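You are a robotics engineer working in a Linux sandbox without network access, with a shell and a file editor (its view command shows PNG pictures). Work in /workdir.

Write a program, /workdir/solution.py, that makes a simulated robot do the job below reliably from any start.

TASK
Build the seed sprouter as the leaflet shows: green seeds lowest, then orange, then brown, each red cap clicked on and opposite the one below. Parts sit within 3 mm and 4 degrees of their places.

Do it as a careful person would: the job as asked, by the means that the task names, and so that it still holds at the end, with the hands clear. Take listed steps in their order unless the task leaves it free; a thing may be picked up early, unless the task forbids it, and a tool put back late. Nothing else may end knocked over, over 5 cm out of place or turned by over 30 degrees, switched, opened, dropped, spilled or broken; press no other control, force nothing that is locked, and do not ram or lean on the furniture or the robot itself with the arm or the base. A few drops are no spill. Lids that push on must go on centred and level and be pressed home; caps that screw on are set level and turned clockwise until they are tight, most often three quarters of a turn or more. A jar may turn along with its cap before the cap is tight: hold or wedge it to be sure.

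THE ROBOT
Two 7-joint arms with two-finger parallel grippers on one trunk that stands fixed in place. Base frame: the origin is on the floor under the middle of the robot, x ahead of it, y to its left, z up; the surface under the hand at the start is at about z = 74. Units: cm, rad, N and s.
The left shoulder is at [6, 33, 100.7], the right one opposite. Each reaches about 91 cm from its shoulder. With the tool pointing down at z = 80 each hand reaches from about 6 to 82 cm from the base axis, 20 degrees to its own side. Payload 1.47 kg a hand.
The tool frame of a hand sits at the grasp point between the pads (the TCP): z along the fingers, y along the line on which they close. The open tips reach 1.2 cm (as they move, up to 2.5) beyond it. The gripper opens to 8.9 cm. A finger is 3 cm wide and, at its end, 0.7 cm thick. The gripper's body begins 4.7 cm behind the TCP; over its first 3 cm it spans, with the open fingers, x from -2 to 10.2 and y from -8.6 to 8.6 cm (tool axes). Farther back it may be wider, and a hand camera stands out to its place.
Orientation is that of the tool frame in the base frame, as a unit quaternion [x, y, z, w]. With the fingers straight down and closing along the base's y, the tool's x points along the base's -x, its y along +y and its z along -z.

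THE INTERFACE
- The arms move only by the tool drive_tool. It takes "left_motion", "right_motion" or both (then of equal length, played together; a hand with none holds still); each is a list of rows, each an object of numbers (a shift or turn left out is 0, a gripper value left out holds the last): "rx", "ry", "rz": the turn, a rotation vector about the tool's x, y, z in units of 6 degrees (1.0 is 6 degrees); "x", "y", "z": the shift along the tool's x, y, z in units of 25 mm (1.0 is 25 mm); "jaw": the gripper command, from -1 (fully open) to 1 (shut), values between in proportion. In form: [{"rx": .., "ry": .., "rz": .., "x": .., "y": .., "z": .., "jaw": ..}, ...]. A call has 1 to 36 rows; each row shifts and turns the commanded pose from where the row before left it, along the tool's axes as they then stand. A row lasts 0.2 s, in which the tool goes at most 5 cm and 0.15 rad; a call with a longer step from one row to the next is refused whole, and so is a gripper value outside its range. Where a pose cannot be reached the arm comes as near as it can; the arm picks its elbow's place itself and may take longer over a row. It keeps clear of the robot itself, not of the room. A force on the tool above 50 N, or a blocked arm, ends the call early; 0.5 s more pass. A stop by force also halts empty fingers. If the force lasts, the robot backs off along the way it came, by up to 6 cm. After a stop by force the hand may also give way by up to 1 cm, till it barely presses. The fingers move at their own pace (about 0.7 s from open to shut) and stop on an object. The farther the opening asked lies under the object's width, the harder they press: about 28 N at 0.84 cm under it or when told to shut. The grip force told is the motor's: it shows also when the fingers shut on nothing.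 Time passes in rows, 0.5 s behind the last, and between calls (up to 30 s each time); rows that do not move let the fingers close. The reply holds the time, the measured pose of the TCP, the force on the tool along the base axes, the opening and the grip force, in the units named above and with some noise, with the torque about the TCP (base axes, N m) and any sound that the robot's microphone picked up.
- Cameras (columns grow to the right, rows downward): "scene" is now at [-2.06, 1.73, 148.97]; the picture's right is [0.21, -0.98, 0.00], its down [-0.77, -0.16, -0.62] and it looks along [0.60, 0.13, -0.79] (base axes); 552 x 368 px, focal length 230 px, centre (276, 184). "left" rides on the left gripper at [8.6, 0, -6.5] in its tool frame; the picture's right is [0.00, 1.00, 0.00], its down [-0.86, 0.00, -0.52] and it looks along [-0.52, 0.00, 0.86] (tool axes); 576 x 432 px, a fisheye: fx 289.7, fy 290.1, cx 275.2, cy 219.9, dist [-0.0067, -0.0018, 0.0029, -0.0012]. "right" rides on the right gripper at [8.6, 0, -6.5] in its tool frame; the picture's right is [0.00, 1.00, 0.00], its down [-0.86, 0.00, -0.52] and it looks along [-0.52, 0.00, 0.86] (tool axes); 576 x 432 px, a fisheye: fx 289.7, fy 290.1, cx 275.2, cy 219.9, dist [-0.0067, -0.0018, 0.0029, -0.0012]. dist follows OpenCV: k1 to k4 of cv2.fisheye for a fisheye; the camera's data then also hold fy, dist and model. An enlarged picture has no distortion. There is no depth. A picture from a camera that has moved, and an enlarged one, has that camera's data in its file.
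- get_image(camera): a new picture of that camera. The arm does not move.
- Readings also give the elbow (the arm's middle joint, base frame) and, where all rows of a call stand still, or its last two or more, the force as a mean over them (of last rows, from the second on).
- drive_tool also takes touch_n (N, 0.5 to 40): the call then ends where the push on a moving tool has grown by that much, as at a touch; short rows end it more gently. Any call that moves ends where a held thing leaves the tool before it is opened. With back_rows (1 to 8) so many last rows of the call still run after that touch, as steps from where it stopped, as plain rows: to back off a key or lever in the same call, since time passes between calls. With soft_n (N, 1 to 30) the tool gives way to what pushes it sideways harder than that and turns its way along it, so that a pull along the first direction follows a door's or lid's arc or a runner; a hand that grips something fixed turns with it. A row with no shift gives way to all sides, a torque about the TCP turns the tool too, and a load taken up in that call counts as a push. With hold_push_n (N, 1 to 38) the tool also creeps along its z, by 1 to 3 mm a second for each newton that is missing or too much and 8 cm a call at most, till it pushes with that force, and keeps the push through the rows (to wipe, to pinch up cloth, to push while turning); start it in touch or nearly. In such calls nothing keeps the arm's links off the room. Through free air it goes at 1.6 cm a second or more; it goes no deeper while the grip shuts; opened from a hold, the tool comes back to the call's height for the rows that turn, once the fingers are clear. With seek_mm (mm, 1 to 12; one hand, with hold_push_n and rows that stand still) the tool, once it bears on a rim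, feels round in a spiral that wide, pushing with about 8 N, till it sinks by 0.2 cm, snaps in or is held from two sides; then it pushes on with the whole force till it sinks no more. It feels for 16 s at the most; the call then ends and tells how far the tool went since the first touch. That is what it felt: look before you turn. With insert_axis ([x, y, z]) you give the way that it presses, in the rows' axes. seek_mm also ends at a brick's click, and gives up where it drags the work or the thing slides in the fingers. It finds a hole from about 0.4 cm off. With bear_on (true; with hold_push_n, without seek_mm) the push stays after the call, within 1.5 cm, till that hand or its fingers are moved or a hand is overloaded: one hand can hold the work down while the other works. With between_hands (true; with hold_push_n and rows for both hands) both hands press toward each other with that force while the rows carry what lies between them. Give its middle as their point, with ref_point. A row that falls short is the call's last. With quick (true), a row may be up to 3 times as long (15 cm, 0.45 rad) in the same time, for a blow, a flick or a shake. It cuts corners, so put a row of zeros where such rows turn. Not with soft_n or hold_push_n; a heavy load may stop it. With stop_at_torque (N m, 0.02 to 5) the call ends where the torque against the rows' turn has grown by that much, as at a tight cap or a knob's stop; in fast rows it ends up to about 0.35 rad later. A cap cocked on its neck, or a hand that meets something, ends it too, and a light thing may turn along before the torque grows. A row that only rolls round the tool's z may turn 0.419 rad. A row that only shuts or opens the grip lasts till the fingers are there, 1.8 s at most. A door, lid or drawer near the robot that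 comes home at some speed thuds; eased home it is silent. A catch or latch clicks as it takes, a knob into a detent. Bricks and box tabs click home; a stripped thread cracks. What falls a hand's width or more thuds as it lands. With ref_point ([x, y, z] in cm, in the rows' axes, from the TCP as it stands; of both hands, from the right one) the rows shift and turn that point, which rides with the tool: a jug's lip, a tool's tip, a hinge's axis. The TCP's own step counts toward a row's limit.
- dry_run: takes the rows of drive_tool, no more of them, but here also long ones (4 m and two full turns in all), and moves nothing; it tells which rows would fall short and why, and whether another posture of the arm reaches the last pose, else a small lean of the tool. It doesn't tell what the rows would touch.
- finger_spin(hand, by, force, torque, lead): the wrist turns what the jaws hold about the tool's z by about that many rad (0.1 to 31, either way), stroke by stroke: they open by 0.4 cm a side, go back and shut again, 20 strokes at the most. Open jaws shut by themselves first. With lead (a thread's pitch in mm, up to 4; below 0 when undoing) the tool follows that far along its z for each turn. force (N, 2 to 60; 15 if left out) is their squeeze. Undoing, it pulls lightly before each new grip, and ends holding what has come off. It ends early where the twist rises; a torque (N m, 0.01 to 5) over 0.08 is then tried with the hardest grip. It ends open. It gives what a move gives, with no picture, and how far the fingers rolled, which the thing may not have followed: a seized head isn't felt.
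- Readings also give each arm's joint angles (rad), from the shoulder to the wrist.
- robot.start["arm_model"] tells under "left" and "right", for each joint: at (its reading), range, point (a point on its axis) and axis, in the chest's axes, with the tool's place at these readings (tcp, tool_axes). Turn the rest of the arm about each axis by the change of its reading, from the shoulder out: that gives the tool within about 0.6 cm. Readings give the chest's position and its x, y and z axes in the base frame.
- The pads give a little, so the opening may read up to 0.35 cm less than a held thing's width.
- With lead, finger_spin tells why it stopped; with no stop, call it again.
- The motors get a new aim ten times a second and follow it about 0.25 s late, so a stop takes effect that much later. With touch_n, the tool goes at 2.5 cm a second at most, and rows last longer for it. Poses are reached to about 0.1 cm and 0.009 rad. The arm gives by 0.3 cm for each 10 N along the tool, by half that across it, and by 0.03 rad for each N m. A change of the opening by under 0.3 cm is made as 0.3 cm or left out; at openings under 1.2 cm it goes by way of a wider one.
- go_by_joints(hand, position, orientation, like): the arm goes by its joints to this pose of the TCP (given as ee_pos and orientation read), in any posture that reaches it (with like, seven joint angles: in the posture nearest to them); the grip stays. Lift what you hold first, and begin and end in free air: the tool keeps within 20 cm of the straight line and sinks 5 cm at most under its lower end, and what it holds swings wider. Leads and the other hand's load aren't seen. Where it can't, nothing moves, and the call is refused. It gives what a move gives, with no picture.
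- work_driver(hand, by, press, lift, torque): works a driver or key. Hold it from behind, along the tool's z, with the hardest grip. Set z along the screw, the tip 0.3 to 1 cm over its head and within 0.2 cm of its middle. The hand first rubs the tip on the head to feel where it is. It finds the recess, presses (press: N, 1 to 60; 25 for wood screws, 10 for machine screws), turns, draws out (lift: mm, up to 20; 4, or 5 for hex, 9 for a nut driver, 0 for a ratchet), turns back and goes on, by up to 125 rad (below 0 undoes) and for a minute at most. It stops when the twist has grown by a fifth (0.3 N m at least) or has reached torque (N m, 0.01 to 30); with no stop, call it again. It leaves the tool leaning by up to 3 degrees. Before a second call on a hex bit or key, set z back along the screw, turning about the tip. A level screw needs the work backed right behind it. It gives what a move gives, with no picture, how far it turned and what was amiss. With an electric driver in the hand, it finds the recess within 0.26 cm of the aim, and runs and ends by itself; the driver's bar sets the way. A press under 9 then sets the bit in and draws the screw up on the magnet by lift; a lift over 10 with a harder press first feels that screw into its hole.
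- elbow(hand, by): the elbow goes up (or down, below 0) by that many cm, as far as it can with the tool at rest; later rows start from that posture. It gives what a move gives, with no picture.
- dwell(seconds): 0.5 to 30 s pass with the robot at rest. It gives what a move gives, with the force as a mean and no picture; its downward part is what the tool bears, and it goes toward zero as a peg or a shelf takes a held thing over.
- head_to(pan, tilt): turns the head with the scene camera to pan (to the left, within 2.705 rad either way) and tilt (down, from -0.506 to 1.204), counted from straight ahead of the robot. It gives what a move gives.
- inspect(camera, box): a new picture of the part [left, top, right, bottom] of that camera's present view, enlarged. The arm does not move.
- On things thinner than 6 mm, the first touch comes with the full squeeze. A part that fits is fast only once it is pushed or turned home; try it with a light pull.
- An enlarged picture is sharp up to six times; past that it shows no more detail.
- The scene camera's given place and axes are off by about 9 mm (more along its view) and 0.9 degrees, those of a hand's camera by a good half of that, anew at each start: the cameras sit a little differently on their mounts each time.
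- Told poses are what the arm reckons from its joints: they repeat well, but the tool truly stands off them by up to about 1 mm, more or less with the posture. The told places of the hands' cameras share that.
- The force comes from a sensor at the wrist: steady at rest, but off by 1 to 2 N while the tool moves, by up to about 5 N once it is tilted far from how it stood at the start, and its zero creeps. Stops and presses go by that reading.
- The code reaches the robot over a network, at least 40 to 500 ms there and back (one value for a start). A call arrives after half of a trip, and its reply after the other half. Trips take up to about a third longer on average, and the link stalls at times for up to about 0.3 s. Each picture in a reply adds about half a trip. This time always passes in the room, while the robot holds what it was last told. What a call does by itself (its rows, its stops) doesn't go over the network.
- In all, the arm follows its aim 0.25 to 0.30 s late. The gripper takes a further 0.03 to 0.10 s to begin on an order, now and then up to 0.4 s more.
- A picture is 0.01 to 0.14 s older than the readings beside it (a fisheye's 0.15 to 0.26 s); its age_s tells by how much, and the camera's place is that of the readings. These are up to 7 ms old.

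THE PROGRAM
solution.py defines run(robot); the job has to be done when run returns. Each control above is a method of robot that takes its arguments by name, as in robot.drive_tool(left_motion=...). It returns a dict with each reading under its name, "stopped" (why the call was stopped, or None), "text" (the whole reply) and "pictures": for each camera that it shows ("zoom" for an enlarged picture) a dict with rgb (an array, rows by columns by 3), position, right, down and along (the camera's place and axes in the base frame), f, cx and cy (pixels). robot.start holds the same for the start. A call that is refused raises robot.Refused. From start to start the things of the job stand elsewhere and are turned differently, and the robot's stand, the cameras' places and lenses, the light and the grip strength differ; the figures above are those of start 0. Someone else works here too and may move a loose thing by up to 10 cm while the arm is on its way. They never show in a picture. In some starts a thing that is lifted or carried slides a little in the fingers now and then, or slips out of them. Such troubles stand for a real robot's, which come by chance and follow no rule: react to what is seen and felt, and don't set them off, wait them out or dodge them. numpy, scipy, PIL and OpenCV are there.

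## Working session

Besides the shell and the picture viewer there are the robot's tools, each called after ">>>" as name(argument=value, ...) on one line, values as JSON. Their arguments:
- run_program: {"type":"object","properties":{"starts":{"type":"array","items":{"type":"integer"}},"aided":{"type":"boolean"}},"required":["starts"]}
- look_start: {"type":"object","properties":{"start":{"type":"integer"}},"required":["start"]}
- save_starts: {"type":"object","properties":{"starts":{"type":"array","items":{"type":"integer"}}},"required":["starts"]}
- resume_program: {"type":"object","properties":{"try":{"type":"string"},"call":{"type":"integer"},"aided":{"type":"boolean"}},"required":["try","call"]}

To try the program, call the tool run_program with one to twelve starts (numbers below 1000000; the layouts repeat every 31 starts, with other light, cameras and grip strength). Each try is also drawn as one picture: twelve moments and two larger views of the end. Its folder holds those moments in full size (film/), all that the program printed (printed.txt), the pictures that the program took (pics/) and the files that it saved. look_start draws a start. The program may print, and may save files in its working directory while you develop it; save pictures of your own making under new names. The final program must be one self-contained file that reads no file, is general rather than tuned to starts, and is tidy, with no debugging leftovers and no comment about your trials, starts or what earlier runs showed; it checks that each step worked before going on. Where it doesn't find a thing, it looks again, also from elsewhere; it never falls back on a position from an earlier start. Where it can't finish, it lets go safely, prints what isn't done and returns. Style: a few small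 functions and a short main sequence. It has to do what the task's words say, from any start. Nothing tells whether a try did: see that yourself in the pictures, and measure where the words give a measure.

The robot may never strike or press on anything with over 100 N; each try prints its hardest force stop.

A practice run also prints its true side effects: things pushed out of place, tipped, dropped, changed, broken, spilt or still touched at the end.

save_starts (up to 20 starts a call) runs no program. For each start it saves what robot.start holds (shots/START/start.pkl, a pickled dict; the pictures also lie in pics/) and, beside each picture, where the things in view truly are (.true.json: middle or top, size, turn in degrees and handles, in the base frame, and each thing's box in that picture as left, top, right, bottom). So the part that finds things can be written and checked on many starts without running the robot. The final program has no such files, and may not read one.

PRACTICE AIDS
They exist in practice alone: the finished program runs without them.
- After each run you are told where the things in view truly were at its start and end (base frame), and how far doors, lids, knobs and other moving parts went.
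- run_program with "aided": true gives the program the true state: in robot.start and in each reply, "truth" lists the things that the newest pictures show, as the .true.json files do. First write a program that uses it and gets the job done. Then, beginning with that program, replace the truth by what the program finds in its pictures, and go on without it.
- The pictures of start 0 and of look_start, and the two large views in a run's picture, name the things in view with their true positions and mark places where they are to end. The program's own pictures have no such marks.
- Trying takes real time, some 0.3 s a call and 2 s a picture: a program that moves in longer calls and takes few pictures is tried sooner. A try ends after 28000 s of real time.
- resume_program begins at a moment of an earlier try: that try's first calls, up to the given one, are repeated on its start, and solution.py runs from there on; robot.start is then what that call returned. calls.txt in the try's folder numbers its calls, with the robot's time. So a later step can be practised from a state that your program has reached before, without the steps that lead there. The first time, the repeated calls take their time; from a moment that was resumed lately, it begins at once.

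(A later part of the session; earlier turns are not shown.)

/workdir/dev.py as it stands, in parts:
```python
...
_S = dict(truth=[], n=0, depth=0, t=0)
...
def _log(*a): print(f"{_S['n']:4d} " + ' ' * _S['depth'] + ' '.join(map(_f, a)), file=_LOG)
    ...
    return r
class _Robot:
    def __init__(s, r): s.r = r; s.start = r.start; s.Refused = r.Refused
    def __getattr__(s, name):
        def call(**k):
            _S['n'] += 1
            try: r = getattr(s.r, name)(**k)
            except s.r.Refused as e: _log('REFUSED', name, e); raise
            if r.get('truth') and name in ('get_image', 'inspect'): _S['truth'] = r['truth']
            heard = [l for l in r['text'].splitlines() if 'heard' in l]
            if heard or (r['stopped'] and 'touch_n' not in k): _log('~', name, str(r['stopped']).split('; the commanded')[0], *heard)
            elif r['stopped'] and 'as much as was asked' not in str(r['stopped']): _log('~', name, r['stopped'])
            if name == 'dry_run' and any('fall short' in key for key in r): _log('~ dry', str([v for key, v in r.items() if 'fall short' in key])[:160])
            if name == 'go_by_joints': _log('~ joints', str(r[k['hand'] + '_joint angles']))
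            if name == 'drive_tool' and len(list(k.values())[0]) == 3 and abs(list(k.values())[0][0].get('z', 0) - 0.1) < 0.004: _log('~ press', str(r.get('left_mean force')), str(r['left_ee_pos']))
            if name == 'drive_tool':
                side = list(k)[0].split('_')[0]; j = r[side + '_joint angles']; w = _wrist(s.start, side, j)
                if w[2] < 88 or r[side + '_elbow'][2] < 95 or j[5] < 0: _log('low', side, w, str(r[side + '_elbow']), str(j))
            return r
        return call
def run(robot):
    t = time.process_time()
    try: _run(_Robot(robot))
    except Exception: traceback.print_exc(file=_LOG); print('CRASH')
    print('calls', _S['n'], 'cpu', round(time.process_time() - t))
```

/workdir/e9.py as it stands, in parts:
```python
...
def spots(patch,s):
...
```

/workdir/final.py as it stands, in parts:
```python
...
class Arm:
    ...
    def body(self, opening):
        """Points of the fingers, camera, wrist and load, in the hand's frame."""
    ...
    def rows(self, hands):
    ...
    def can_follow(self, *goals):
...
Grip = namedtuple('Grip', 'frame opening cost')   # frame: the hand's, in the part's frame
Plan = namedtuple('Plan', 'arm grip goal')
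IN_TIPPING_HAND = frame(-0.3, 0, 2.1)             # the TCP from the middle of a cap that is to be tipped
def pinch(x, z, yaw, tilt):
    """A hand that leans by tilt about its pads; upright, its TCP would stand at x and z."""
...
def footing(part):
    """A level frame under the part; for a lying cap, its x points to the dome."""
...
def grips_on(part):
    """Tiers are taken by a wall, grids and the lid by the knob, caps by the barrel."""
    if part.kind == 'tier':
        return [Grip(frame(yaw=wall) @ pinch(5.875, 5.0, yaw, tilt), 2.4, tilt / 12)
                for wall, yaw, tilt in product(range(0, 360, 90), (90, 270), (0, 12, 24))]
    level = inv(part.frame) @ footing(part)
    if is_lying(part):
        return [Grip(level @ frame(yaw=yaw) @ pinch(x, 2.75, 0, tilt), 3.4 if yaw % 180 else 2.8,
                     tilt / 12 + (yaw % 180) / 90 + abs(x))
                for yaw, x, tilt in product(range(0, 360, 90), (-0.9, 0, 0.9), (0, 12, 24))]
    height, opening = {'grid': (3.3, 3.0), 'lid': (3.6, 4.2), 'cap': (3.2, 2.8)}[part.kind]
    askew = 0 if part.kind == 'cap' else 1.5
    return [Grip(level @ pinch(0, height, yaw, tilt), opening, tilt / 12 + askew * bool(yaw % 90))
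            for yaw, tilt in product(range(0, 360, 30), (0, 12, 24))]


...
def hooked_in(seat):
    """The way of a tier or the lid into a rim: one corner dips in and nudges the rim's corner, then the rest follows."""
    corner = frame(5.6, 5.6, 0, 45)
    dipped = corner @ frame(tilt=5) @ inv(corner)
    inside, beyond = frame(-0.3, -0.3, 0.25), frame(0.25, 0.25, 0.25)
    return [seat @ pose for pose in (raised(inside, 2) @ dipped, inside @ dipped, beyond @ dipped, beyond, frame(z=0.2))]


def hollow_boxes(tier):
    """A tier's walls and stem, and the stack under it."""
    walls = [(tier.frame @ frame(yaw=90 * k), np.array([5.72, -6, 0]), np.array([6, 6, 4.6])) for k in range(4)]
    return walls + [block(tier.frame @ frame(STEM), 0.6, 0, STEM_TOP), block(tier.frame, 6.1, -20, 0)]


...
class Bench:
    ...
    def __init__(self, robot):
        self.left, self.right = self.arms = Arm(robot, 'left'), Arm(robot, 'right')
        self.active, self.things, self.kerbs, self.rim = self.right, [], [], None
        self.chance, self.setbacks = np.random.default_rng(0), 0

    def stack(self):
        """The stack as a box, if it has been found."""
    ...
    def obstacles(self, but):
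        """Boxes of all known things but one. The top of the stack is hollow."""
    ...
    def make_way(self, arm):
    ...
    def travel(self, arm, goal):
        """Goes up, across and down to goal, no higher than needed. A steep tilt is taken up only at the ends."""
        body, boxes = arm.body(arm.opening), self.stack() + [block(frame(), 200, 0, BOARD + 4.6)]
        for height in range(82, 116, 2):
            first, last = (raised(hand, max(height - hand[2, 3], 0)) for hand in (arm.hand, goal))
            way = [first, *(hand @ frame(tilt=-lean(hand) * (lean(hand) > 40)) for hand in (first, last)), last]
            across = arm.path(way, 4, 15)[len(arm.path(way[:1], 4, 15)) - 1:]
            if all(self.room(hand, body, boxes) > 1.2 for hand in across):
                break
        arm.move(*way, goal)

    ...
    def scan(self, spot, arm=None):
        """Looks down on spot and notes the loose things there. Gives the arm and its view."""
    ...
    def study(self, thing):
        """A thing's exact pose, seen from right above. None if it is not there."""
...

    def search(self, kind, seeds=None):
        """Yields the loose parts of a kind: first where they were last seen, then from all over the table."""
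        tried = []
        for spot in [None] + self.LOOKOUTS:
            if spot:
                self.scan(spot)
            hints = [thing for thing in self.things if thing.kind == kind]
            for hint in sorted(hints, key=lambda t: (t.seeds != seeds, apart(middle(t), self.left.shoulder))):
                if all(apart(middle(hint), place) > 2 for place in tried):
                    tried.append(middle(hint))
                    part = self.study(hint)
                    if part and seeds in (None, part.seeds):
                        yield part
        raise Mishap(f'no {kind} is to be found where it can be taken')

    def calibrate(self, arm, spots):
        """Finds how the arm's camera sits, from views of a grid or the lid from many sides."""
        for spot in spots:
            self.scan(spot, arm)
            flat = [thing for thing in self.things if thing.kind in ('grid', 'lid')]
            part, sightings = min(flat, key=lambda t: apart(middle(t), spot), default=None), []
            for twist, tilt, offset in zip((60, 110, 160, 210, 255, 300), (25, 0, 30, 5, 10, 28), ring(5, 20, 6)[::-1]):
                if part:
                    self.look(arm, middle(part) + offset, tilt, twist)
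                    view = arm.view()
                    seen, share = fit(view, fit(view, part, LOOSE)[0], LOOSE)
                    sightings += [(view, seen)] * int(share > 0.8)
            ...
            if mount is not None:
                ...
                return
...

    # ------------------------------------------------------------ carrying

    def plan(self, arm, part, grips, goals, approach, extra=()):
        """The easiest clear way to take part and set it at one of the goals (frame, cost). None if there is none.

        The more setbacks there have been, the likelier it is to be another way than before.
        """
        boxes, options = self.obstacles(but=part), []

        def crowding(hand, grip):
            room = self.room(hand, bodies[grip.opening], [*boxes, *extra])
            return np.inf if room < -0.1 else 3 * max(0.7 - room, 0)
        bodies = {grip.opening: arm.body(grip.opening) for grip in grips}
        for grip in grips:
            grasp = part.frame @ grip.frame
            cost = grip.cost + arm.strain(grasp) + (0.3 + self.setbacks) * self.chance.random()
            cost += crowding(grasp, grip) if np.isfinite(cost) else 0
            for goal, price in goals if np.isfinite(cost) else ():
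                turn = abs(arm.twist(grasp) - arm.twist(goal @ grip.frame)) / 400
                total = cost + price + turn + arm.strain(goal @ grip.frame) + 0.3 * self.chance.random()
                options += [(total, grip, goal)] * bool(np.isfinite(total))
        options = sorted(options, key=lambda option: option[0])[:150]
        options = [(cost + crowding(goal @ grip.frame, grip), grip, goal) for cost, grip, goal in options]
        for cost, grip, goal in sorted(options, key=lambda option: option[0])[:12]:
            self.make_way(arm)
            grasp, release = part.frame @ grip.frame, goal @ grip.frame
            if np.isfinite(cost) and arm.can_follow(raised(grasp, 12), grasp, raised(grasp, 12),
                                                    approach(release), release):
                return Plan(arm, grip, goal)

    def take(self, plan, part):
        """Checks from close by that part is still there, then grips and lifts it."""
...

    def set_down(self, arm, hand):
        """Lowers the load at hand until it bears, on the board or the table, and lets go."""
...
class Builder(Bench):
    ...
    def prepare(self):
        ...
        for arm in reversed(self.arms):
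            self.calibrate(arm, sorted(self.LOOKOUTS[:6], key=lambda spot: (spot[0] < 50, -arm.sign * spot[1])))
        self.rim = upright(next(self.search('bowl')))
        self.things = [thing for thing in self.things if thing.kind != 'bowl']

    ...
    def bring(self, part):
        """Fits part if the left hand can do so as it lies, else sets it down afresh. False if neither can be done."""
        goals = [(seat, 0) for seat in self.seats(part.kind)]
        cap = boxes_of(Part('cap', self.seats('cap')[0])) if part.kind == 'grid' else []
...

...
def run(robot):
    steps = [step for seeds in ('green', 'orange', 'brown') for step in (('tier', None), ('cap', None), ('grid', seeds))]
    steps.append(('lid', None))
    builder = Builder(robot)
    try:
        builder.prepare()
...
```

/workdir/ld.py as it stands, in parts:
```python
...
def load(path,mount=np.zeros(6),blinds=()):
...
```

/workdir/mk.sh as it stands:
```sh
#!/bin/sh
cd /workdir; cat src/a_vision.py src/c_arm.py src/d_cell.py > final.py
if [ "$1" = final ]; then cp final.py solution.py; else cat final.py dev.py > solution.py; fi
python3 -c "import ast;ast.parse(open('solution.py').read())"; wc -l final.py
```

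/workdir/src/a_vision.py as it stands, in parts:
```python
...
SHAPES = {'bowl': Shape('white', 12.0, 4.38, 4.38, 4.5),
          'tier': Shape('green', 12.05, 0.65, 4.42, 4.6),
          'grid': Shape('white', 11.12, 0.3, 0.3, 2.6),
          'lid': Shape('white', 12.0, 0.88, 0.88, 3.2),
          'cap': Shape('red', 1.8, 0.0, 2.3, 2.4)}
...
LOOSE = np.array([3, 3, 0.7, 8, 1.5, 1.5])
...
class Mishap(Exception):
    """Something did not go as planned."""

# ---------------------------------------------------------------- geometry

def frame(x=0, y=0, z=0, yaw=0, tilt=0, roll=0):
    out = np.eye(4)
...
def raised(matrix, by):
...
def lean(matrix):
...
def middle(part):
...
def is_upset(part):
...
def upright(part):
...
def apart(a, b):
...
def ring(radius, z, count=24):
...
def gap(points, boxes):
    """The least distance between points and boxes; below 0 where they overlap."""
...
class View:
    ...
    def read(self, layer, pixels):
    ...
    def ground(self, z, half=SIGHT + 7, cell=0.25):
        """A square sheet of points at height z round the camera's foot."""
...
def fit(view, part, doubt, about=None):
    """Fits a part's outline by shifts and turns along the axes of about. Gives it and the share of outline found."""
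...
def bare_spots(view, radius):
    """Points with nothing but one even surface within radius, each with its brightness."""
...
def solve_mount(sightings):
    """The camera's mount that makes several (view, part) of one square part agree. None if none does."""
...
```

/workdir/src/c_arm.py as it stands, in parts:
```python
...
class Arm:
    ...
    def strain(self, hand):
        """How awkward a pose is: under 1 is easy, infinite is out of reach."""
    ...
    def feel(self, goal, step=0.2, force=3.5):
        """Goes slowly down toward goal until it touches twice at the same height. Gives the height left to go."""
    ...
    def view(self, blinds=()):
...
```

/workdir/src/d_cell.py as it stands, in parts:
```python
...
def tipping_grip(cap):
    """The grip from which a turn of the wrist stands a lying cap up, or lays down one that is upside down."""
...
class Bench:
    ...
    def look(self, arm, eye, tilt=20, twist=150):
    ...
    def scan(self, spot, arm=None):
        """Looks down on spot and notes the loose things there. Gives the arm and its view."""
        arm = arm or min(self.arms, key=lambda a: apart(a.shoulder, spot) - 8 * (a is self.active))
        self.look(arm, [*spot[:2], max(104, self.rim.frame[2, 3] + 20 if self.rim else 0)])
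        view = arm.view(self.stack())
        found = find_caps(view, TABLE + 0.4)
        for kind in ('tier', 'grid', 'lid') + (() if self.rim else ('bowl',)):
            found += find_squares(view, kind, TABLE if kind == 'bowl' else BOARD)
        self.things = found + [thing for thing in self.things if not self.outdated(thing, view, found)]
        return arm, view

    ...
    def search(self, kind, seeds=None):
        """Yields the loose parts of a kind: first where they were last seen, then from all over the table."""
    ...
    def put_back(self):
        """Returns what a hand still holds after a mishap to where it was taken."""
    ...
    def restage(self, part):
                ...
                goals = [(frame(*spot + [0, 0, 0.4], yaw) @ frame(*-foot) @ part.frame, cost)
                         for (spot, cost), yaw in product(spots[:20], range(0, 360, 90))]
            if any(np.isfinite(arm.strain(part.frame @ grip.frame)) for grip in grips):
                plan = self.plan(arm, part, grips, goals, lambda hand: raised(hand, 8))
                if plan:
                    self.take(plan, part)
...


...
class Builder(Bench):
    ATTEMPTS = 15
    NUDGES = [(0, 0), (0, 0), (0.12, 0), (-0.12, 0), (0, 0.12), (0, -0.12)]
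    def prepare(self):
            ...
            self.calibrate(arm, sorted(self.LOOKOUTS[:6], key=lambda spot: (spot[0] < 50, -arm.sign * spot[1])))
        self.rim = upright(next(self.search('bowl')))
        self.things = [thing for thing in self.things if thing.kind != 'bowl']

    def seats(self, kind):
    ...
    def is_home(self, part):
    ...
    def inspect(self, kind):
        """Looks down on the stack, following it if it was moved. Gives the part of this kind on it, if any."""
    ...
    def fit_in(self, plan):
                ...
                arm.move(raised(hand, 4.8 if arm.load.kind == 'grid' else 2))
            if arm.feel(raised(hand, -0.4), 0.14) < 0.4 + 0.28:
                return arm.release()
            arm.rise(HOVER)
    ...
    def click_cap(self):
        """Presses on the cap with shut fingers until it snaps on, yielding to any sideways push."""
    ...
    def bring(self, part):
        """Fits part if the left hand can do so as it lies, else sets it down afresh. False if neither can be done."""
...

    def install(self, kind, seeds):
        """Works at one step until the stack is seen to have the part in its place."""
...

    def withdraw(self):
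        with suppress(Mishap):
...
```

```bash
cd /workdir && python3 - <<'E'
def sub(path, old, new):
    s=open(path).read()
    assert s.count(old)==1,(path,old,s.count(old))
    open(path,'w').write(s.replace(old,new))
A,C,D='src/a_vision.py','src/c_arm.py','src/d_cell.py'
sub(D,"""            if arm.feel(raised(hand, -0.4), 0.14) < 0.4 + 0.28:
""","""            if -0.7 < arm.feel(raised(hand, -0.8), 0.14) - 0.8 < 0.28:
""")
sub(D,"""        self.look(arm, [*spot[:2], max(104, self.rim.frame[2, 3] + 20 if self.rim else 0)])
""","""        height = max(104, self.rim.frame[2, 3] + 20 if self.rim else 0)
        self.look(arm, [*spot[:2], height], twist=(150, 230, 90)[self.setbacks % 3])
""")
sub(D,'''        """Looks down on spot and notes the loose things there. Gives the arm and its view."""
''','''        """Looks down on spot and notes the loose things there. Gives the arm and its view.

        After a setback the wrist is turned another way, so that the fingers hide something else.
        """
''')
sub(D,"""        self.things = found + [thing for""","""        found = [thing for thing in found if any(apart(middle(thing), a.shoulder) < 82 for a in self.arms)]
        self.things = found + [thing for""")
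sub(D,"""                         for (spot, cost), yaw in product(spots[:20], range(0, 360, 90))]
""","""                         for (spot, cost), yaw in product(spots[:20], range(0, 360, 90))]
            if is_upset(part) and not tipping:
                goals = [(goal, cost + self.right.strain(goal @ tipping_grip(part).frame)) for goal, cost in goals]
""")
s=open(D).read()
a=s.index("    def install(self, kind, seeds):"); b=s.index("    def withdraw(self):")
s=s[:a]+'''    def persist(self, attempt):
        """Repeats attempt until it reports success. A mishap only costs one of the attempts."""
        self.setbacks, trouble = 0, 'the part did not go into its place'
        for count in range(self.ATTEMPTS):
            try:
                self.put_back()
                if attempt(count):
                    return
            except Mishap as mishap:
                trouble, self.setbacks = str(mishap), self.setbacks + 1
        raise Mishap(trouble)

    def install(self, kind, seeds):
        """Works at one step until the stack is seen to have the part in its place."""
        def attempt(count):
            part = self.inspect(kind) if count else None
            if not part:
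                next(loose for loose in self.search(kind, seeds) if self.bring(loose))
            elif not self.is_home(part):
                self.bring(part)
            elif kind == 'cap' and not self.left.snapped:
                self.click_cap()
            else:
                self.rim = upright(part) if kind == 'tier' else self.rim
                return True
        self.left.snapped = False
        self.persist(attempt)

'''+s[b:]
open(D,'w').write(s)
sub(D,"""        self.rim = upright(next(self.search('bowl')))
        self.things = [thing for thing in self.things if thing.kind != 'bowl']
""","""        self.persist(self.find_bowl)

    def find_bowl(self, _):
        self.rim = upright(next(self.search('bowl')))
        self.things = [thing for thing in self.things if thing.kind != 'bowl']
        return True
""")
sub(D,"ATTEMPTS = 15","ATTEMPTS = 24")
E
./mk.sh; sed -n '/def restage/,/return False/p' src/d_cell.py
```

```text
1043 final.py
    def restage(self, part):
        """Sets part down where the left hand can take it well; a lying cap is stood up if it can be."""
        view = self.scan((44, 4))[1]
        spots = [(spot, apart(spot, (40, 0)) / 20 + (8 * tone if part.kind in ('grid', 'lid') else 0))
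                 for spot, tone in bare_spots(view, 3.5 if part.kind == 'cap' else 8.5)
                 if spot[0] > 30 and apart(spot, self.left.shoulder) < 64 and apart(spot, middle(part)) > 5
                 and gap(spot + [0, 0, 1], self.stack()) > 11]
        spots = sorted(spots, key=lambda spot: spot[1])[:60]
        arms = sorted(self.arms, key=lambda arm: apart(arm.shoulder, middle(part)))
        for tipping, arm in [(True, self.right)] * int(is_upset(part)) + [(False, arm) for arm in arms]:
            if tipping:
                grips = [tipping_grip(part)]
                goals = [(frame(*spot + [0, 0, 1.75], yaw, 61) @ IN_TIPPING_HAND @ inv(grips[0].frame), cost)
                         for (spot, cost), yaw in product(spots, (-60, -75))]
            else:
                grips, foot = grips_on(part), footing(part)[:3, 3]
                goals = [(frame(*spot + [0, 0, 0.4], yaw) @ frame(*-foot) @ part.frame, cost)
                         for (spot, cost), yaw in product(spots[:20], range(0, 360, 90))]
            if is_upset(part) and not tipping:
                goals = [(goal, cost + self.right.strain(goal @ tipping_grip(part).frame)) for goal, cost in goals]
            if any(np.isfinite(arm.strain(part.frame @ grip.frame)) for grip in grips):
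                plan = self.plan(arm, part, grips, goals, lambda hand: raised(hand, 8))
                if plan:
                    self.take(plan, part)
                    self.set_down(arm, plan.goal @ plan.grip.frame)
                    return True
        return False
```

```bash
cd /workdir && python3 - <<'E'
def sub(path, old, new):
    s=open(path).read()
    assert s.count(old)==1,(path,old,s.count(old))
    open(path,'w').write(s.replace(old,new))
def between(path,a,b,new):
    s=open(path).read(); i=s.index(a); j=s.index(b,i); open(path,'w').write(s[:i]+new+s[j:])
A,C,D='src/a_vision.py','src/c_arm.py','src/d_cell.py'
between(D,"    def restage(self, part):","\n\n# ------",'''    def free_spots(self, part):
        """Bare places for part within the left hand's reach, as (cost, place). White parts go on dark ground."""
        view = self.scan((44, 4))[1]
        spots = [(apart(spot, (40, 0)) / 20 + (8 * tone if SHAPES[part.kind].colour == 'white' else 0), spot)
                 for spot, tone in bare_spots(view, 3.5 if part.kind == 'cap' else 8.5)
                 if spot[0] > 30 and apart(spot, self.left.shoulder) < 64 and apart(spot, middle(part)) > 5
                 and gap(spot + [0, 0, 1], self.stack()) > 11]
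        return cheapest(spots, 60)

    def shift(self, arm, part, grips, goals):
        """Carries part to one of the goals on the table. False if the arm has no way to do so."""
        plan = self.plan(arm, part, grips, goals, lambda hand: raised(hand, 8))
        if plan:
            self.take(plan, part)
            self.set_down(arm, plan.goal @ plan.grip.frame)
        return bool(plan)

    def restage(self, part):
        """Sets part down where the left hand can take it well. An upset cap is tipped, or laid so that it can be."""
        spots, foot = self.free_spots(part), footing(part)[:3, 3]
        goals = [(cost, frame(*spot + [0, 0, 0.4], yaw) @ frame(*-foot) @ part.frame)
                 for (cost, spot), yaw in product(spots[:20], range(0, 360, 90))]
        if is_upset(part):
            grip = tipping_grip(part)
            tipped = [(cost, frame(*spot + [0, 0, 1.75], yaw, 61) @ IN_TIPPING_HAND @ inv(grip.frame))
                      for (cost, spot), yaw in product(spots, (-60, -75))]
            if self.shift(self.right, part, [grip], tipped):
                return True
            goals = [(cost + self.right.strain(goal @ grip.frame), goal) for cost, goal in goals]
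        arms = sorted(self.arms, key=lambda arm: apart(arm.shoulder, middle(part)))
        return any(self.shift(arm, part, grips_on(part), goals) for arm in arms)
''')
between(D,"    def plan(self, arm","    def take(self",'''    def plan(self, arm, part, grips, goals, approach, extra=()):
        """The easiest clear way to take part and set it at one of the goals (cost, frame). None if there is none.

        The more setbacks there have been, the likelier it is to be another way than before.
        """
        boxes, options = [*self.obstacles(but=part), *extra], []
        bodies = {grip.opening: arm.body(grip.opening) for grip in grips}

        def crowding(grip, place):
            room = self.room(place @ grip.frame, bodies[grip.opening], boxes)
            return np.inf if room < -0.1 else 3 * max(0.7 - room, 0)
        for grip in grips:
            grasp = part.frame @ grip.frame
            cost = grip.cost + arm.strain(grasp) + crowding(grip, part.frame)
            cost += (0.3 + self.setbacks) * self.chance.random()
            for price, goal in goals if np.isfinite(cost) else ():
                release = goal @ grip.frame
                effort = arm.strain(release) + abs(arm.twist(grasp) - arm.twist(release)) / 400
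                options.append((cost + price + effort + 0.3 * self.chance.random(), grip, goal))
        options = [(cost + crowding(grip, goal), grip, goal) for cost, grip, goal in cheapest(options, 150)]
        for _, grip, goal in cheapest(options, 12):
            self.make_way(arm)
            grasp, release = part.frame @ grip.frame, goal @ grip.frame
            if arm.can_follow(raised(grasp, 12), grasp, raised(grasp, 12), approach(release), release):
                return Plan(arm, grip, goal)

''')
sub(D,"goals = [(seat, 0) for seat","goals = [(0, seat) for seat")
sub(D,'''def hollow_boxes(tier):''','''def cheapest(options, count):
    """The options, each of which begins with its cost, that cost least."""
    return sorted((option for option in options if np.isfinite(option[0])), key=lambda option: option[0])[:count]


def hollow_boxes(tier):''')
between(D,"    def calibrate(self","    # ------------------------------------------------------------ carrying",'''    def sightings_of(self, arm, part):
        """Views of part from many sides, each with the part as fitted to it."""
        twists, tilts = (60, 110, 160, 210, 255, 300), (25, 0, 30, 5, 10, 28)
        for offset, tilt, twist in zip(ring(5, 20, 6)[::-1], tilts, twists):
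            self.look(arm, middle(part) + offset, tilt, twist)
            view = arm.view()
            seen, share = fit(view, fit(view, part, LOOSE)[0], LOOSE)
            if share > 0.8:
                yield view, seen

    def calibrate(self, arm, spot):
        """Finds how the arm's camera sits, from views of the grid or lid nearest to spot."""
        self.scan(spot, arm)
        flat = [thing for thing in self.things if thing.kind in ('grid', 'lid')]
        if not flat:
            raise Mishap('no grid or lid is to be seen')
        sightings = list(self.sightings_of(arm, min(flat, key=lambda thing: apart(middle(thing), spot))))
        mount = solve_mount(sightings) if len(sightings) > 4 else None
        if mount is None:
            raise Mishap(f'the views of the {arm.side} camera do not agree')
        arm.mount = mount
        return True

''')
sub(D,"""            self.calibrate(arm, sorted(self.LOOKOUTS[:6], key=lambda spot: (spot[0] < 50, -arm.sign * spot[1])))
""","""            spots = sorted(self.LOOKOUTS[:6], key=lambda spot: (spot[0] < 50, -arm.sign * spot[1]))
            self.persist(lambda count: self.calibrate(arm, spots[count % 6]))
""")
sub(D,"""    askew = 0 if part.kind == 'cap' else 1.5
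    return [Grip(level @ pinch(0, height, yaw, tilt), opening, tilt / 12 + askew * bool(yaw % 90))
""","""    askew = 0 if part.kind == 'cap' else 1.5
    return [Grip(level @ pinch(0, height, yaw, tilt), opening, tilt / 12 + (askew if yaw % 90 else 0))
""")
sub(D,"""            way = [first, *(hand @ frame(tilt=-lean(hand) * (lean(hand) > 40)) for hand in (first, last)), last]
""","""            eased = [hand @ frame(tilt=-lean(hand)) if lean(hand) > 40 else hand for hand in (first, last)]
            way = [first, *eased, last]
""")
E
./mk.sh; awk 'length>120{print FILENAME": "FNR": "length}' final.py; python3 -m pyflakes final.py 2>&1 | head
```

```text
1057 final.py
final.py: 639: 121
final.py: 643: 121
final.py: 1047: 121
python3.13: No module named pyflakes
```

```bash
cd /workdir && python3 - <<'E'
def sub(path, old, new):
    s=open(path).read()
    assert s.count(old)==1,(path,old,s.count(old))
    open(path,'w').write(s.replace(old,new))
def between(path,a,b,new):
    s=open(path).read(); i=s.index(a); j=s.index(b,i); open(path,'w').write(s[:i]+new+s[j:])
A,C,D='src/a_vision.py','src/c_arm.py','src/d_cell.py'
between(D,"    def search(self","    def sightings_of",'''    def search(self, kind, seeds=None):
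        """Yields the loose parts of a kind: first round the latest mishap or as last seen, then from all over."""
        tried, first, self.scene = [], self.scene, None
        for spot in [first] + self.LOOKOUTS:
            if spot:
                self.scan(spot)
            hints = [thing for thing in self.things if thing.kind == kind]
            for hint in sorted(hints, key=lambda t: (t.seeds != seeds, apart(middle(t), first or self.left.shoulder))):
                if all(apart(middle(hint), place) > 2 for place in tried):
                    tried.append(middle(hint))
                    part = self.study(hint)
                    if part and seeds in (None, part.seeds):
                        yield part
        raise Mishap(f'no {kind} is to be found where it can be taken')

''')
sub(D,"""        self.chance, self.setbacks = np.random.default_rng(0), 0
""","""        self.chance, self.setbacks = np.random.default_rng(0), 0
        self.scene = None   # where the hand was at the latest mishap
""")
sub(D,"""                trouble, self.setbacks = str(mishap), self.setbacks + 1
""","""                trouble, self.setbacks, self.scene = str(mishap), self.setbacks + 1, tuple(self.active.hand[:2, 3])
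""")
sub(D,'''    """The way of a tier or the lid into a rim: one corner dips in and nudges the rim's corner, then the rest follows."""
''','''    """The way of a tier or the lid into a rim: one corner dips in and nudges the rim's, then the rest follows."""
''')
sub(D,'''    return [seat @ pose for pose in (raised(inside, 2) @ dipped, inside @ dipped, beyond @ dipped, beyond, frame(z=0.2))]
''','''    way = raised(inside, 2) @ dipped, inside @ dipped, beyond @ dipped, beyond, frame(z=0.2)
    return [seat @ pose for pose in way]
''')
sub(D,'''    steps = [step for seeds in ('green', 'orange', 'brown') for step in (('tier', None), ('cap', None), ('grid', seeds))]
    steps.append(('lid', None))
    builder = Builder(robot)
''','''    builder, steps = Builder(robot), []
    for seeds in ('green', 'orange', 'brown'):
        steps += [('tier', None), ('cap', None), ('grid', seeds)]
    steps.append(('lid', None))
''')
sub('dev.py',"""            _S['n'] += 1
""","""            _S['n'] += 1
            if name == 'drive_tool' and 'touch_n' not in k and _STRESS:
                key = list(k)[0]; arm = _ARMS.get(key.split('_')[0]); rows = k[key]
                if arm and arm.load and len(rows) > 6 and _LEFT.get(arm.load.kind, 0) > 0 and _RNG.random() < _STRESS.get(arm.load.kind, 0) * len(rows) / 60:
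                    _LEFT[arm.load.kind] -= 1
                    i = _RNG.integers(0, len(rows) - 3); rows = [dict(row) for row in rows[:i + 3]]
                    rows[i]['jaw'] = 1 - 2 * (arm.opening + 0.9) / 8.9
                    r = dict(s.r.drive_tool(**{key: rows})); r['stopped'] = 'TEST: the held thing left the tool'
                    _log('~ TESTDROP', arm.load.kind, str(r[arm.side + '_ee_pos']))
                    return r
""")
sub('dev.py',"class _Robot:","""_STRESS = {}
_LEFT, _ARMS = dict(cap=6, grid=4, tier=2, lid=1), {}
_init = Arm.__init__
def _i(s, robot, side): _init(s, robot, side); _ARMS[side] = s
Arm.__init__ = _i
class _Robot:""")
sub('dev.py',"    t = time.process_time()\n","    global _RNG\n    t = time.process_time(); _RNG = np.random.default_rng(int(robot.start['pictures']['scene']['rgb'].sum()))\n")
E
sed -i 's/^_STRESS = .*/_STRESS = dict(cap=0.45, grid=0.5, tier=0.0, lid=0.4)/' dev.py; ./mk.sh; awk 'length>120{print FILENAME": "FNR": "length}' final.py; grep -h 'left the tool' runs/01[245]_*/log.txt | cut -c1-110 | awk '{print $7, $8, $NF}' | tr '\n' ';'
```

```text
1060 final.py
6 (right tool;9 (left tool;9 (left tool;5 (left tool;8 (right tool;10 (left tool;33 (right tool;7 (left tool;8 (left tool;7 (right tool;20 (right tool;11 (left thud;3 (right tool;24 (right tool;6 (left tool;9 (right tool;9 (left tool;15 (left thud;11 (left thud;9 (left thud;8 (left tool;7 (left tool;9 (left tool;9 (right tool;26 (right thud;23 (right tool;10 (left thud;
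```

>>> run_program(starts=[9,14,33,34,36,37,38,46], aided=true)

```text
start 9: the program ran to its end; ended at 1158 s after 502 calls; force stops 0; side effects: none; picture: runs/016_start9/film.png
truly, at the start (base frame, cm): drip bowl middle [54.6, 22.4, 76.2], turned -1.0 degrees; sprouting tier middle [53.3, 55.2, 77.1], turned -90.0 degrees; bean seed grid middle [53.3, 6.2, 76.1], turned -90.0 degrees; sprouting tier middle [46.6, 39.0, 77.1], turned 120.0 degrees; lentil seed grid middle [68.7, 6.2, 76.1], turned -90.0 degrees; sprouting tier middle [67.3, 57.7, 77.1], turned -1.0 degrees; radish seed grid middle [68.0, -7.2, 76.1], turned -171.0 degrees; sprouter lid middle [68.7, 39.8, 76.4], turned -90.0 degrees; siphon cap middle [53.8, -3.0, 75.7], turned -85.0 degrees; siphon cap middle [40.6, -10.8, 74.9], turned -41.0 degrees; siphon cap middle [58.9, -4.7, 75.7], turned -155.0 degrees; seed board middle [61.0, -1.5, 74.4], turned -90.0 degrees; tier board middle [61.0, 47.5, 74.4], turned -90.0 degrees
truly, at the end (base frame, cm): drip bowl middle [54.6, 22.6, 76.2], turned -3.0 degrees; sprouting tier middle [54.7, 22.7, 84.2], turned -93.0 degrees; sprouting tier middle [54.6, 22.7, 80.2], turned 87.0 degrees; sprouting tier middle [54.6, 22.8, 88.2], turned 87.0 degrees; sprouter lid middle [54.6, 22.7, 91.5], turned -93.0 degrees; siphon cap middle [54.8, 26.2, 87.8], turned -71.0 degrees; tier board middle [61.0, 47.5, 74.4], turned -90.0 degrees
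calls 502 cpu 87

start 14: the program ran to its end; ended at 370 s after 233 calls; force stops 0; side effects: none; picture: runs/016_start14/film.png
truly, at the start (base frame, cm): drip bowl middle [58.7, 8.4, 76.2], turned -15.0 degrees; sprouting tier middle [47.5, 41.5, 77.1], turned -81.0 degrees; bean seed grid middle [51.6, -6.8, 76.1], turned 92.0 degrees; sprouting tier middle [46.8, 24.5, 77.1], turned 11.0 degrees; lentil seed grid middle [68.7, -8.8, 76.1], turned -90.0 degrees; sprouting tier middle [67.3, 44.2, 77.1], turned -101.0 degrees; radish seed grid middle [68.6, -27.3, 76.1], turned -73.0 degrees; sprouter lid middle [65.0, 28.6, 76.4], turned -81.0 degrees; siphon cap middle [56.3, -17.4, 75.7], turned -30.0 degrees; siphon cap middle [43.6, -35.2, 74.9], turned -114.0 degrees; siphon cap middle [56.3, -24.2, 76.0], turned -90.0 degrees; tier board middle [56.3, 35.1, 74.4], turned -81.0 degrees; seed board middle [61.0, -16.5, 74.4], turned -90.0 degrees
truly, at the end (base frame, cm): drip bowl middle [58.7, 8.4, 76.2], turned -15.0 degrees; sprouting tier middle [47.5, 41.5, 77.1], turned -81.0 degrees; bean seed grid middle [57.2, 7.3, 83.8], turned 83.0 degrees; sprouting tier middle [58.8, 8.3, 80.2], turned 75.0 degrees; lentil seed grid middle [68.7, -8.8, 76.1], turned -90.0 degrees; sprouting tier middle [67.3, 44.2, 77.1], turned -101.0 degrees; radish seed grid middle [68.6, -27.3, 76.1], turned -73.0 degrees; sprouter lid middle [65.0, 28.6, 76.4], turned -81.0 degrees; siphon cap middle [59.6, 11.6, 79.8], turned -69.0 degrees; siphon cap middle [43.6, -35.2, 74.9], turned -114.0 degrees; siphon cap middle [56.3, -24.2, 76.0], turned -90.0 degrees; tier board middle [56.3, 35.1, 74.4], turned -81.0 degrees
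Stopped, as the stack is not to be seen. Not done: green grid, tier, cap, orange grid, tier, cap, brown grid, lid
calls 233 cpu 42

start 33: the program ran to its end; ended at 1738 s after 758 calls; force stops 0; side effects: none; picture: runs/016_start33/film.png
truly, at the start (base frame, cm): drip bowl middle [63.9, 17.9, 76.2], turned 89.0 degrees; sprouting tier middle [47.9, 50.4, 77.1], turned -84.0 degrees; bean seed grid middle [53.3, 1.2, 76.1], turned -90.0 degrees; sprouting tier middle [49.5, 35.1, 77.1], turned -84.0 degrees; lentil seed grid middle [67.3, -0.7, 76.1], turned -4.0 degrees; sprouting tier middle [63.2, 52.1, 77.1], turned -84.0 degrees; radish seed grid middle [68.3, -17.4, 76.1], turned 75.0 degrees; sprouter lid middle [64.8, 36.7, 76.4], turned -84.0 degrees; siphon cap middle [56.9, -13.5, 75.7], turned -163.0 degrees; siphon cap middle [54.1, -24.8, 74.9], turned -76.0 degrees; siphon cap middle [56.5, -17.7, 75.7], turned -40.0 degrees; tier board middle [56.4, 43.6, 74.4], turned -84.0 degrees; seed board middle [61.0, -6.5, 74.4], turned -90.0 degrees
truly, at the end (base frame, cm): drip bowl middle [64.1, 18.0, 76.2], turned 88.0 degrees; sprouting tier middle [64.3, 17.8, 84.2], turned 88.0 degrees; sprouting tier middle [64.2, 17.9, 80.2], turned -92.0 degrees; sprouting tier middle [64.2, 17.8, 88.2], turned -92.0 degrees; sprouter lid middle [64.2, 17.8, 91.5], turned -93.0 degrees; siphon cap middle [64.1, 14.4, 87.8], turned -119.0 degrees; tier board middle [56.4, 43.6, 74.4], turned -84.0 degrees
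calls 758 cpu 165

start 34: the program ran to its end; ended at 1378 s after 688 calls; force stops 0; side effects: none; picture: runs/016_start34/film.png
truly, at the start (base frame, cm): drip bowl middle [57.5, 27.2, 76.2], turned 75.0 degrees; sprouting tier middle [55.7, 59.2, 77.1], turned -87.0 degrees; bean seed grid middle [58.3, 11.2, 76.1], turned -90.0 degrees; sprouting tier middle [51.7, 45.3, 77.1], turned 178.0 degrees; lentil seed grid middle [73.7, 11.2, 76.1], turned -90.0 degrees; sprouting tier middle [74.5, 61.9, 77.1], turned 157.0 degrees; radish seed grid middle [77.7, -8.4, 76.1], turned -77.0 degrees; sprouter lid middle [71.9, 44.7, 76.4], turned -87.0 degrees; siphon cap middle [55.3, -3.4, 75.7], turned 41.0 degrees; siphon cap middle [55.3, -9.6, 75.7], turned 68.0 degrees; siphon cap middle [61.3, -4.2, 76.0], turned -90.0 degrees; seed board middle [66.0, 3.5, 74.4], turned -90.0 degrees
truly, at the end (base frame, cm): drip bowl middle [57.8, 27.2, 76.2], turned 75.0 degrees; sprouting tier middle [57.8, 27.2, 84.2], turned -15.0 degrees; sprouting tier middle [57.8, 27.1, 80.2], turned 165.0 degrees; sprouting tier middle [57.8, 27.1, 88.2], turned 165.0 degrees; sprouter lid middle [57.8, 27.1, 91.5], turned -105.0 degrees; siphon cap middle [54.6, 28.0, 87.8], turned 31.0 degrees; tier board middle [63.8, 52.0, 74.4], turned -87.0 degrees
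truly, parts that move: light switch rocker turns from -7 (shut) to 7 (open) degrees: -7 at the start, -7 to -7 on the way, -7 at the end
calls 688 cpu 135

start 36: the program ran to its end; ended at 1866 s after 859 calls; force stops 0; side effects: none; picture: runs/016_start36/film.png
truly, at the start (base frame, cm): drip bowl middle [62.5, 28.0, 76.2], turned -90.0 degrees; sprouting tier middle [54.1, 60.3, 77.1], turned -85.0 degrees; bean seed grid middle [58.5, 12.8, 76.1], turned -90.0 degrees; sprouting tier middle [52.8, 44.0, 77.1], turned 129.0 degrees; lentil seed grid middle [73.9, 12.8, 76.1], turned -90.0 degrees; sprouting tier middle [71.4, 64.4, 77.1], turned 39.0 degrees; radish seed grid middle [78.8, -7.4, 76.1], turned -23.0 degrees; sprouter lid middle [70.9, 46.5, 76.4], turned -85.0 degrees; siphon cap middle [56.5, 4.2, 75.7], turned -158.0 degrees; siphon cap middle [49.2, -5.6, 74.9], turned -166.0 degrees; siphon cap middle [67.3, -0.4, 75.7], turned -4.0 degrees; seed board middle [66.2, 5.1, 74.4], turned -90.0 degrees
truly, at the end (base frame, cm): drip bowl middle [62.8, 28.0, 76.2], turned -90.0 degrees; sprouting tier middle [62.8, 28.1, 84.2], turned -90.0 degrees; sprouting tier middle [62.7, 28.1, 80.2], turned 90.0 degrees; sprouting tier middle [62.8, 28.1, 88.2], turned 90.0 degrees; sprouter lid middle [62.8, 28.1, 91.5], turned -90.0 degrees; siphon cap middle [62.8, 31.5, 87.8], turned 51.0 degrees; tier board middle [62.5, 53.4, 74.4], turned -85.0 degrees
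calls 859 cpu 190

start 37: the program ran to its end; ended at 1332 s after 639 calls; force stops 0; side effects: none; picture: runs/016_start37/film.png
truly, at the start (base frame, cm): drip bowl middle [57.4, 23.8, 76.2], turned -178.0 degrees; sprouting tier middle [53.3, 55.2, 77.1], turned -90.0 degrees; bean seed grid middle [52.7, 9.4, 76.1], turned 84.0 degrees; sprouting tier middle [53.3, 39.8, 77.1], turned -90.0 degrees; lentil seed grid middle [68.7, 6.2, 76.1], turned -90.0 degrees; sprouting tier middle [71.2, 56.9, 77.1], turned -55.0 degrees; radish seed grid middle [65.7, -8.7, 76.1], turned 171.0 degrees; sprouter lid middle [68.7, 39.8, 76.4], turned -90.0 degrees; siphon cap middle [43.3, -3.3, 74.9], turned 151.0 degrees; siphon cap middle [49.3, -9.3, 75.7], turned -175.0 degrees; siphon cap middle [56.3, -9.2, 76.0], turned -90.0 degrees; seed board middle [61.0, -1.5, 74.4], turned -90.0 degrees
truly, at the end (base frame, cm): drip bowl middle [57.5, 23.6, 76.2], turned -178.0 degrees; sprouting tier middle [53.3, 55.2, 77.1], turned -90.0 degrees; bean seed grid middle [52.7, 9.4, 76.1], turned 84.0 degrees; sprouting tier middle [57.5, 23.7, 80.2], turned -88.0 degrees; lentil seed grid middle [68.7, 6.2, 76.1], turned -90.0 degrees; sprouting tier middle [71.2, 56.9, 77.1], turned -55.0 degrees; radish seed grid middle [65.7, -8.7, 76.1], turned 171.0 degrees; sprouter lid middle [68.7, 39.8, 76.4], turned -90.0 degrees; siphon cap middle [47.7, 22.2, 74.9], turned 1.0 degrees; siphon cap middle [49.3, -9.3, 75.7], turned -177.0 degrees; siphon cap middle [56.3, -9.2, 76.0], turned -90.0 degrees; tier board middle [61.0, 47.5, 74.4], turned -90.0 degrees
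Stopped, as the fingers met something on their way to the cap. Not done: cap, green grid, tier, cap, orange grid, tier, cap, brown grid, lid
calls 639 cpu 193

start 38: the program ran to its end; ended at 1246 s after 599 calls; force stops 0; side effects: none; picture: runs/016_start38/film.png
truly, at the start (base frame, cm): drip bowl middle [63.8, 18.5, 76.2], turned -7.0 degrees; sprouting tier middle [53.3, 50.2, 77.1], turned -90.0 degrees; bean seed grid middle [51.1, 2.0, 76.1], turned -145.0 degrees; sprouting tier middle [46.6, 34.2, 77.1], turned 53.0 degrees; lentil seed grid middle [68.7, 1.2, 76.1], turned -90.0 degrees; sprouting tier middle [68.7, 50.2, 77.1], turned -90.0 degrees; radish seed grid middle [68.7, -14.2, 76.1], turned -90.0 degrees; sprouter lid middle [65.2, 35.9, 76.4], turned 82.0 degrees; siphon cap middle [57.5, -9.9, 75.7], turned 74.0 degrees; siphon cap middle [43.2, -23.9, 74.9], turned -152.0 degrees; siphon cap middle [56.3, -14.2, 76.0], turned -90.0 degrees; seed board middle [61.0, -6.5, 74.4], turned -90.0 degrees; tier board middle [61.0, 42.5, 74.4], turned -90.0 degrees
truly, at the end (base frame, cm): drip bowl middle [64.2, 18.6, 76.2], turned -7.0 degrees; sprouting tier middle [64.1, 18.7, 84.2], turned -97.0 degrees; sprouting tier middle [64.1, 18.7, 80.2], turned 83.0 degrees; sprouting tier middle [64.0, 18.7, 88.2], turned 83.0 degrees; sprouter lid middle [64.0, 18.6, 91.5], turned 83.0 degrees; siphon cap middle [64.4, 22.1, 87.8], turned -69.0 degrees; tier board middle [61.0, 42.5, 74.4], turned -90.0 degrees
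calls 599 cpu 130

start 46: the program ran to its end; ended at 1592 s after 667 calls; force stops 0; side effects: none; picture: runs/016_start46/film.png
truly, at the start (base frame, cm): drip bowl middle [56.1, 18.2, 76.2], turned -88.0 degrees; sprouting tier middle [53.3, 50.2, 77.1], turned -90.0 degrees; bean seed grid middle [47.7, 2.4, 76.1], turned 93.0 degrees; sprouting tier middle [50.1, 33.8, 77.1], turned -24.0 degrees; lentil seed grid middle [66.7, 0.0, 76.1], turned 91.0 degrees; sprouting tier middle [71.3, 54.6, 77.1], turned 67.0 degrees; radish seed grid middle [68.1, -13.2, 76.1], turned -89.0 degrees; sprouter lid middle [68.7, 34.8, 76.4], turned -90.0 degrees; siphon cap middle [51.5, -10.4, 75.7], turned 95.0 degrees; siphon cap middle [54.2, -19.9, 75.7], turned 21.0 degrees; siphon cap middle [59.1, -8.7, 75.7], turned -145.0 degrees; seed board middle [60.3, -5.6, 74.4], turned -89.0 degrees
truly, at the end (base frame, cm): drip bowl middle [56.4, 18.1, 76.2], turned -89.0 degrees; sprouting tier middle [56.4, 18.1, 84.2], turned 91.0 degrees; sprouting tier middle [56.4, 18.0, 80.2], turned -89.0 degrees; sprouting tier middle [56.4, 18.1, 88.2], turned -88.0 degrees; sprouter lid middle [56.3, 18.0, 91.5], turned -88.0 degrees; siphon cap middle [56.5, 14.7, 87.8], turned -129.0 degrees; tier board middle [61.0, 42.5, 74.4], turned -90.0 degrees
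calls 667 cpu 130
```

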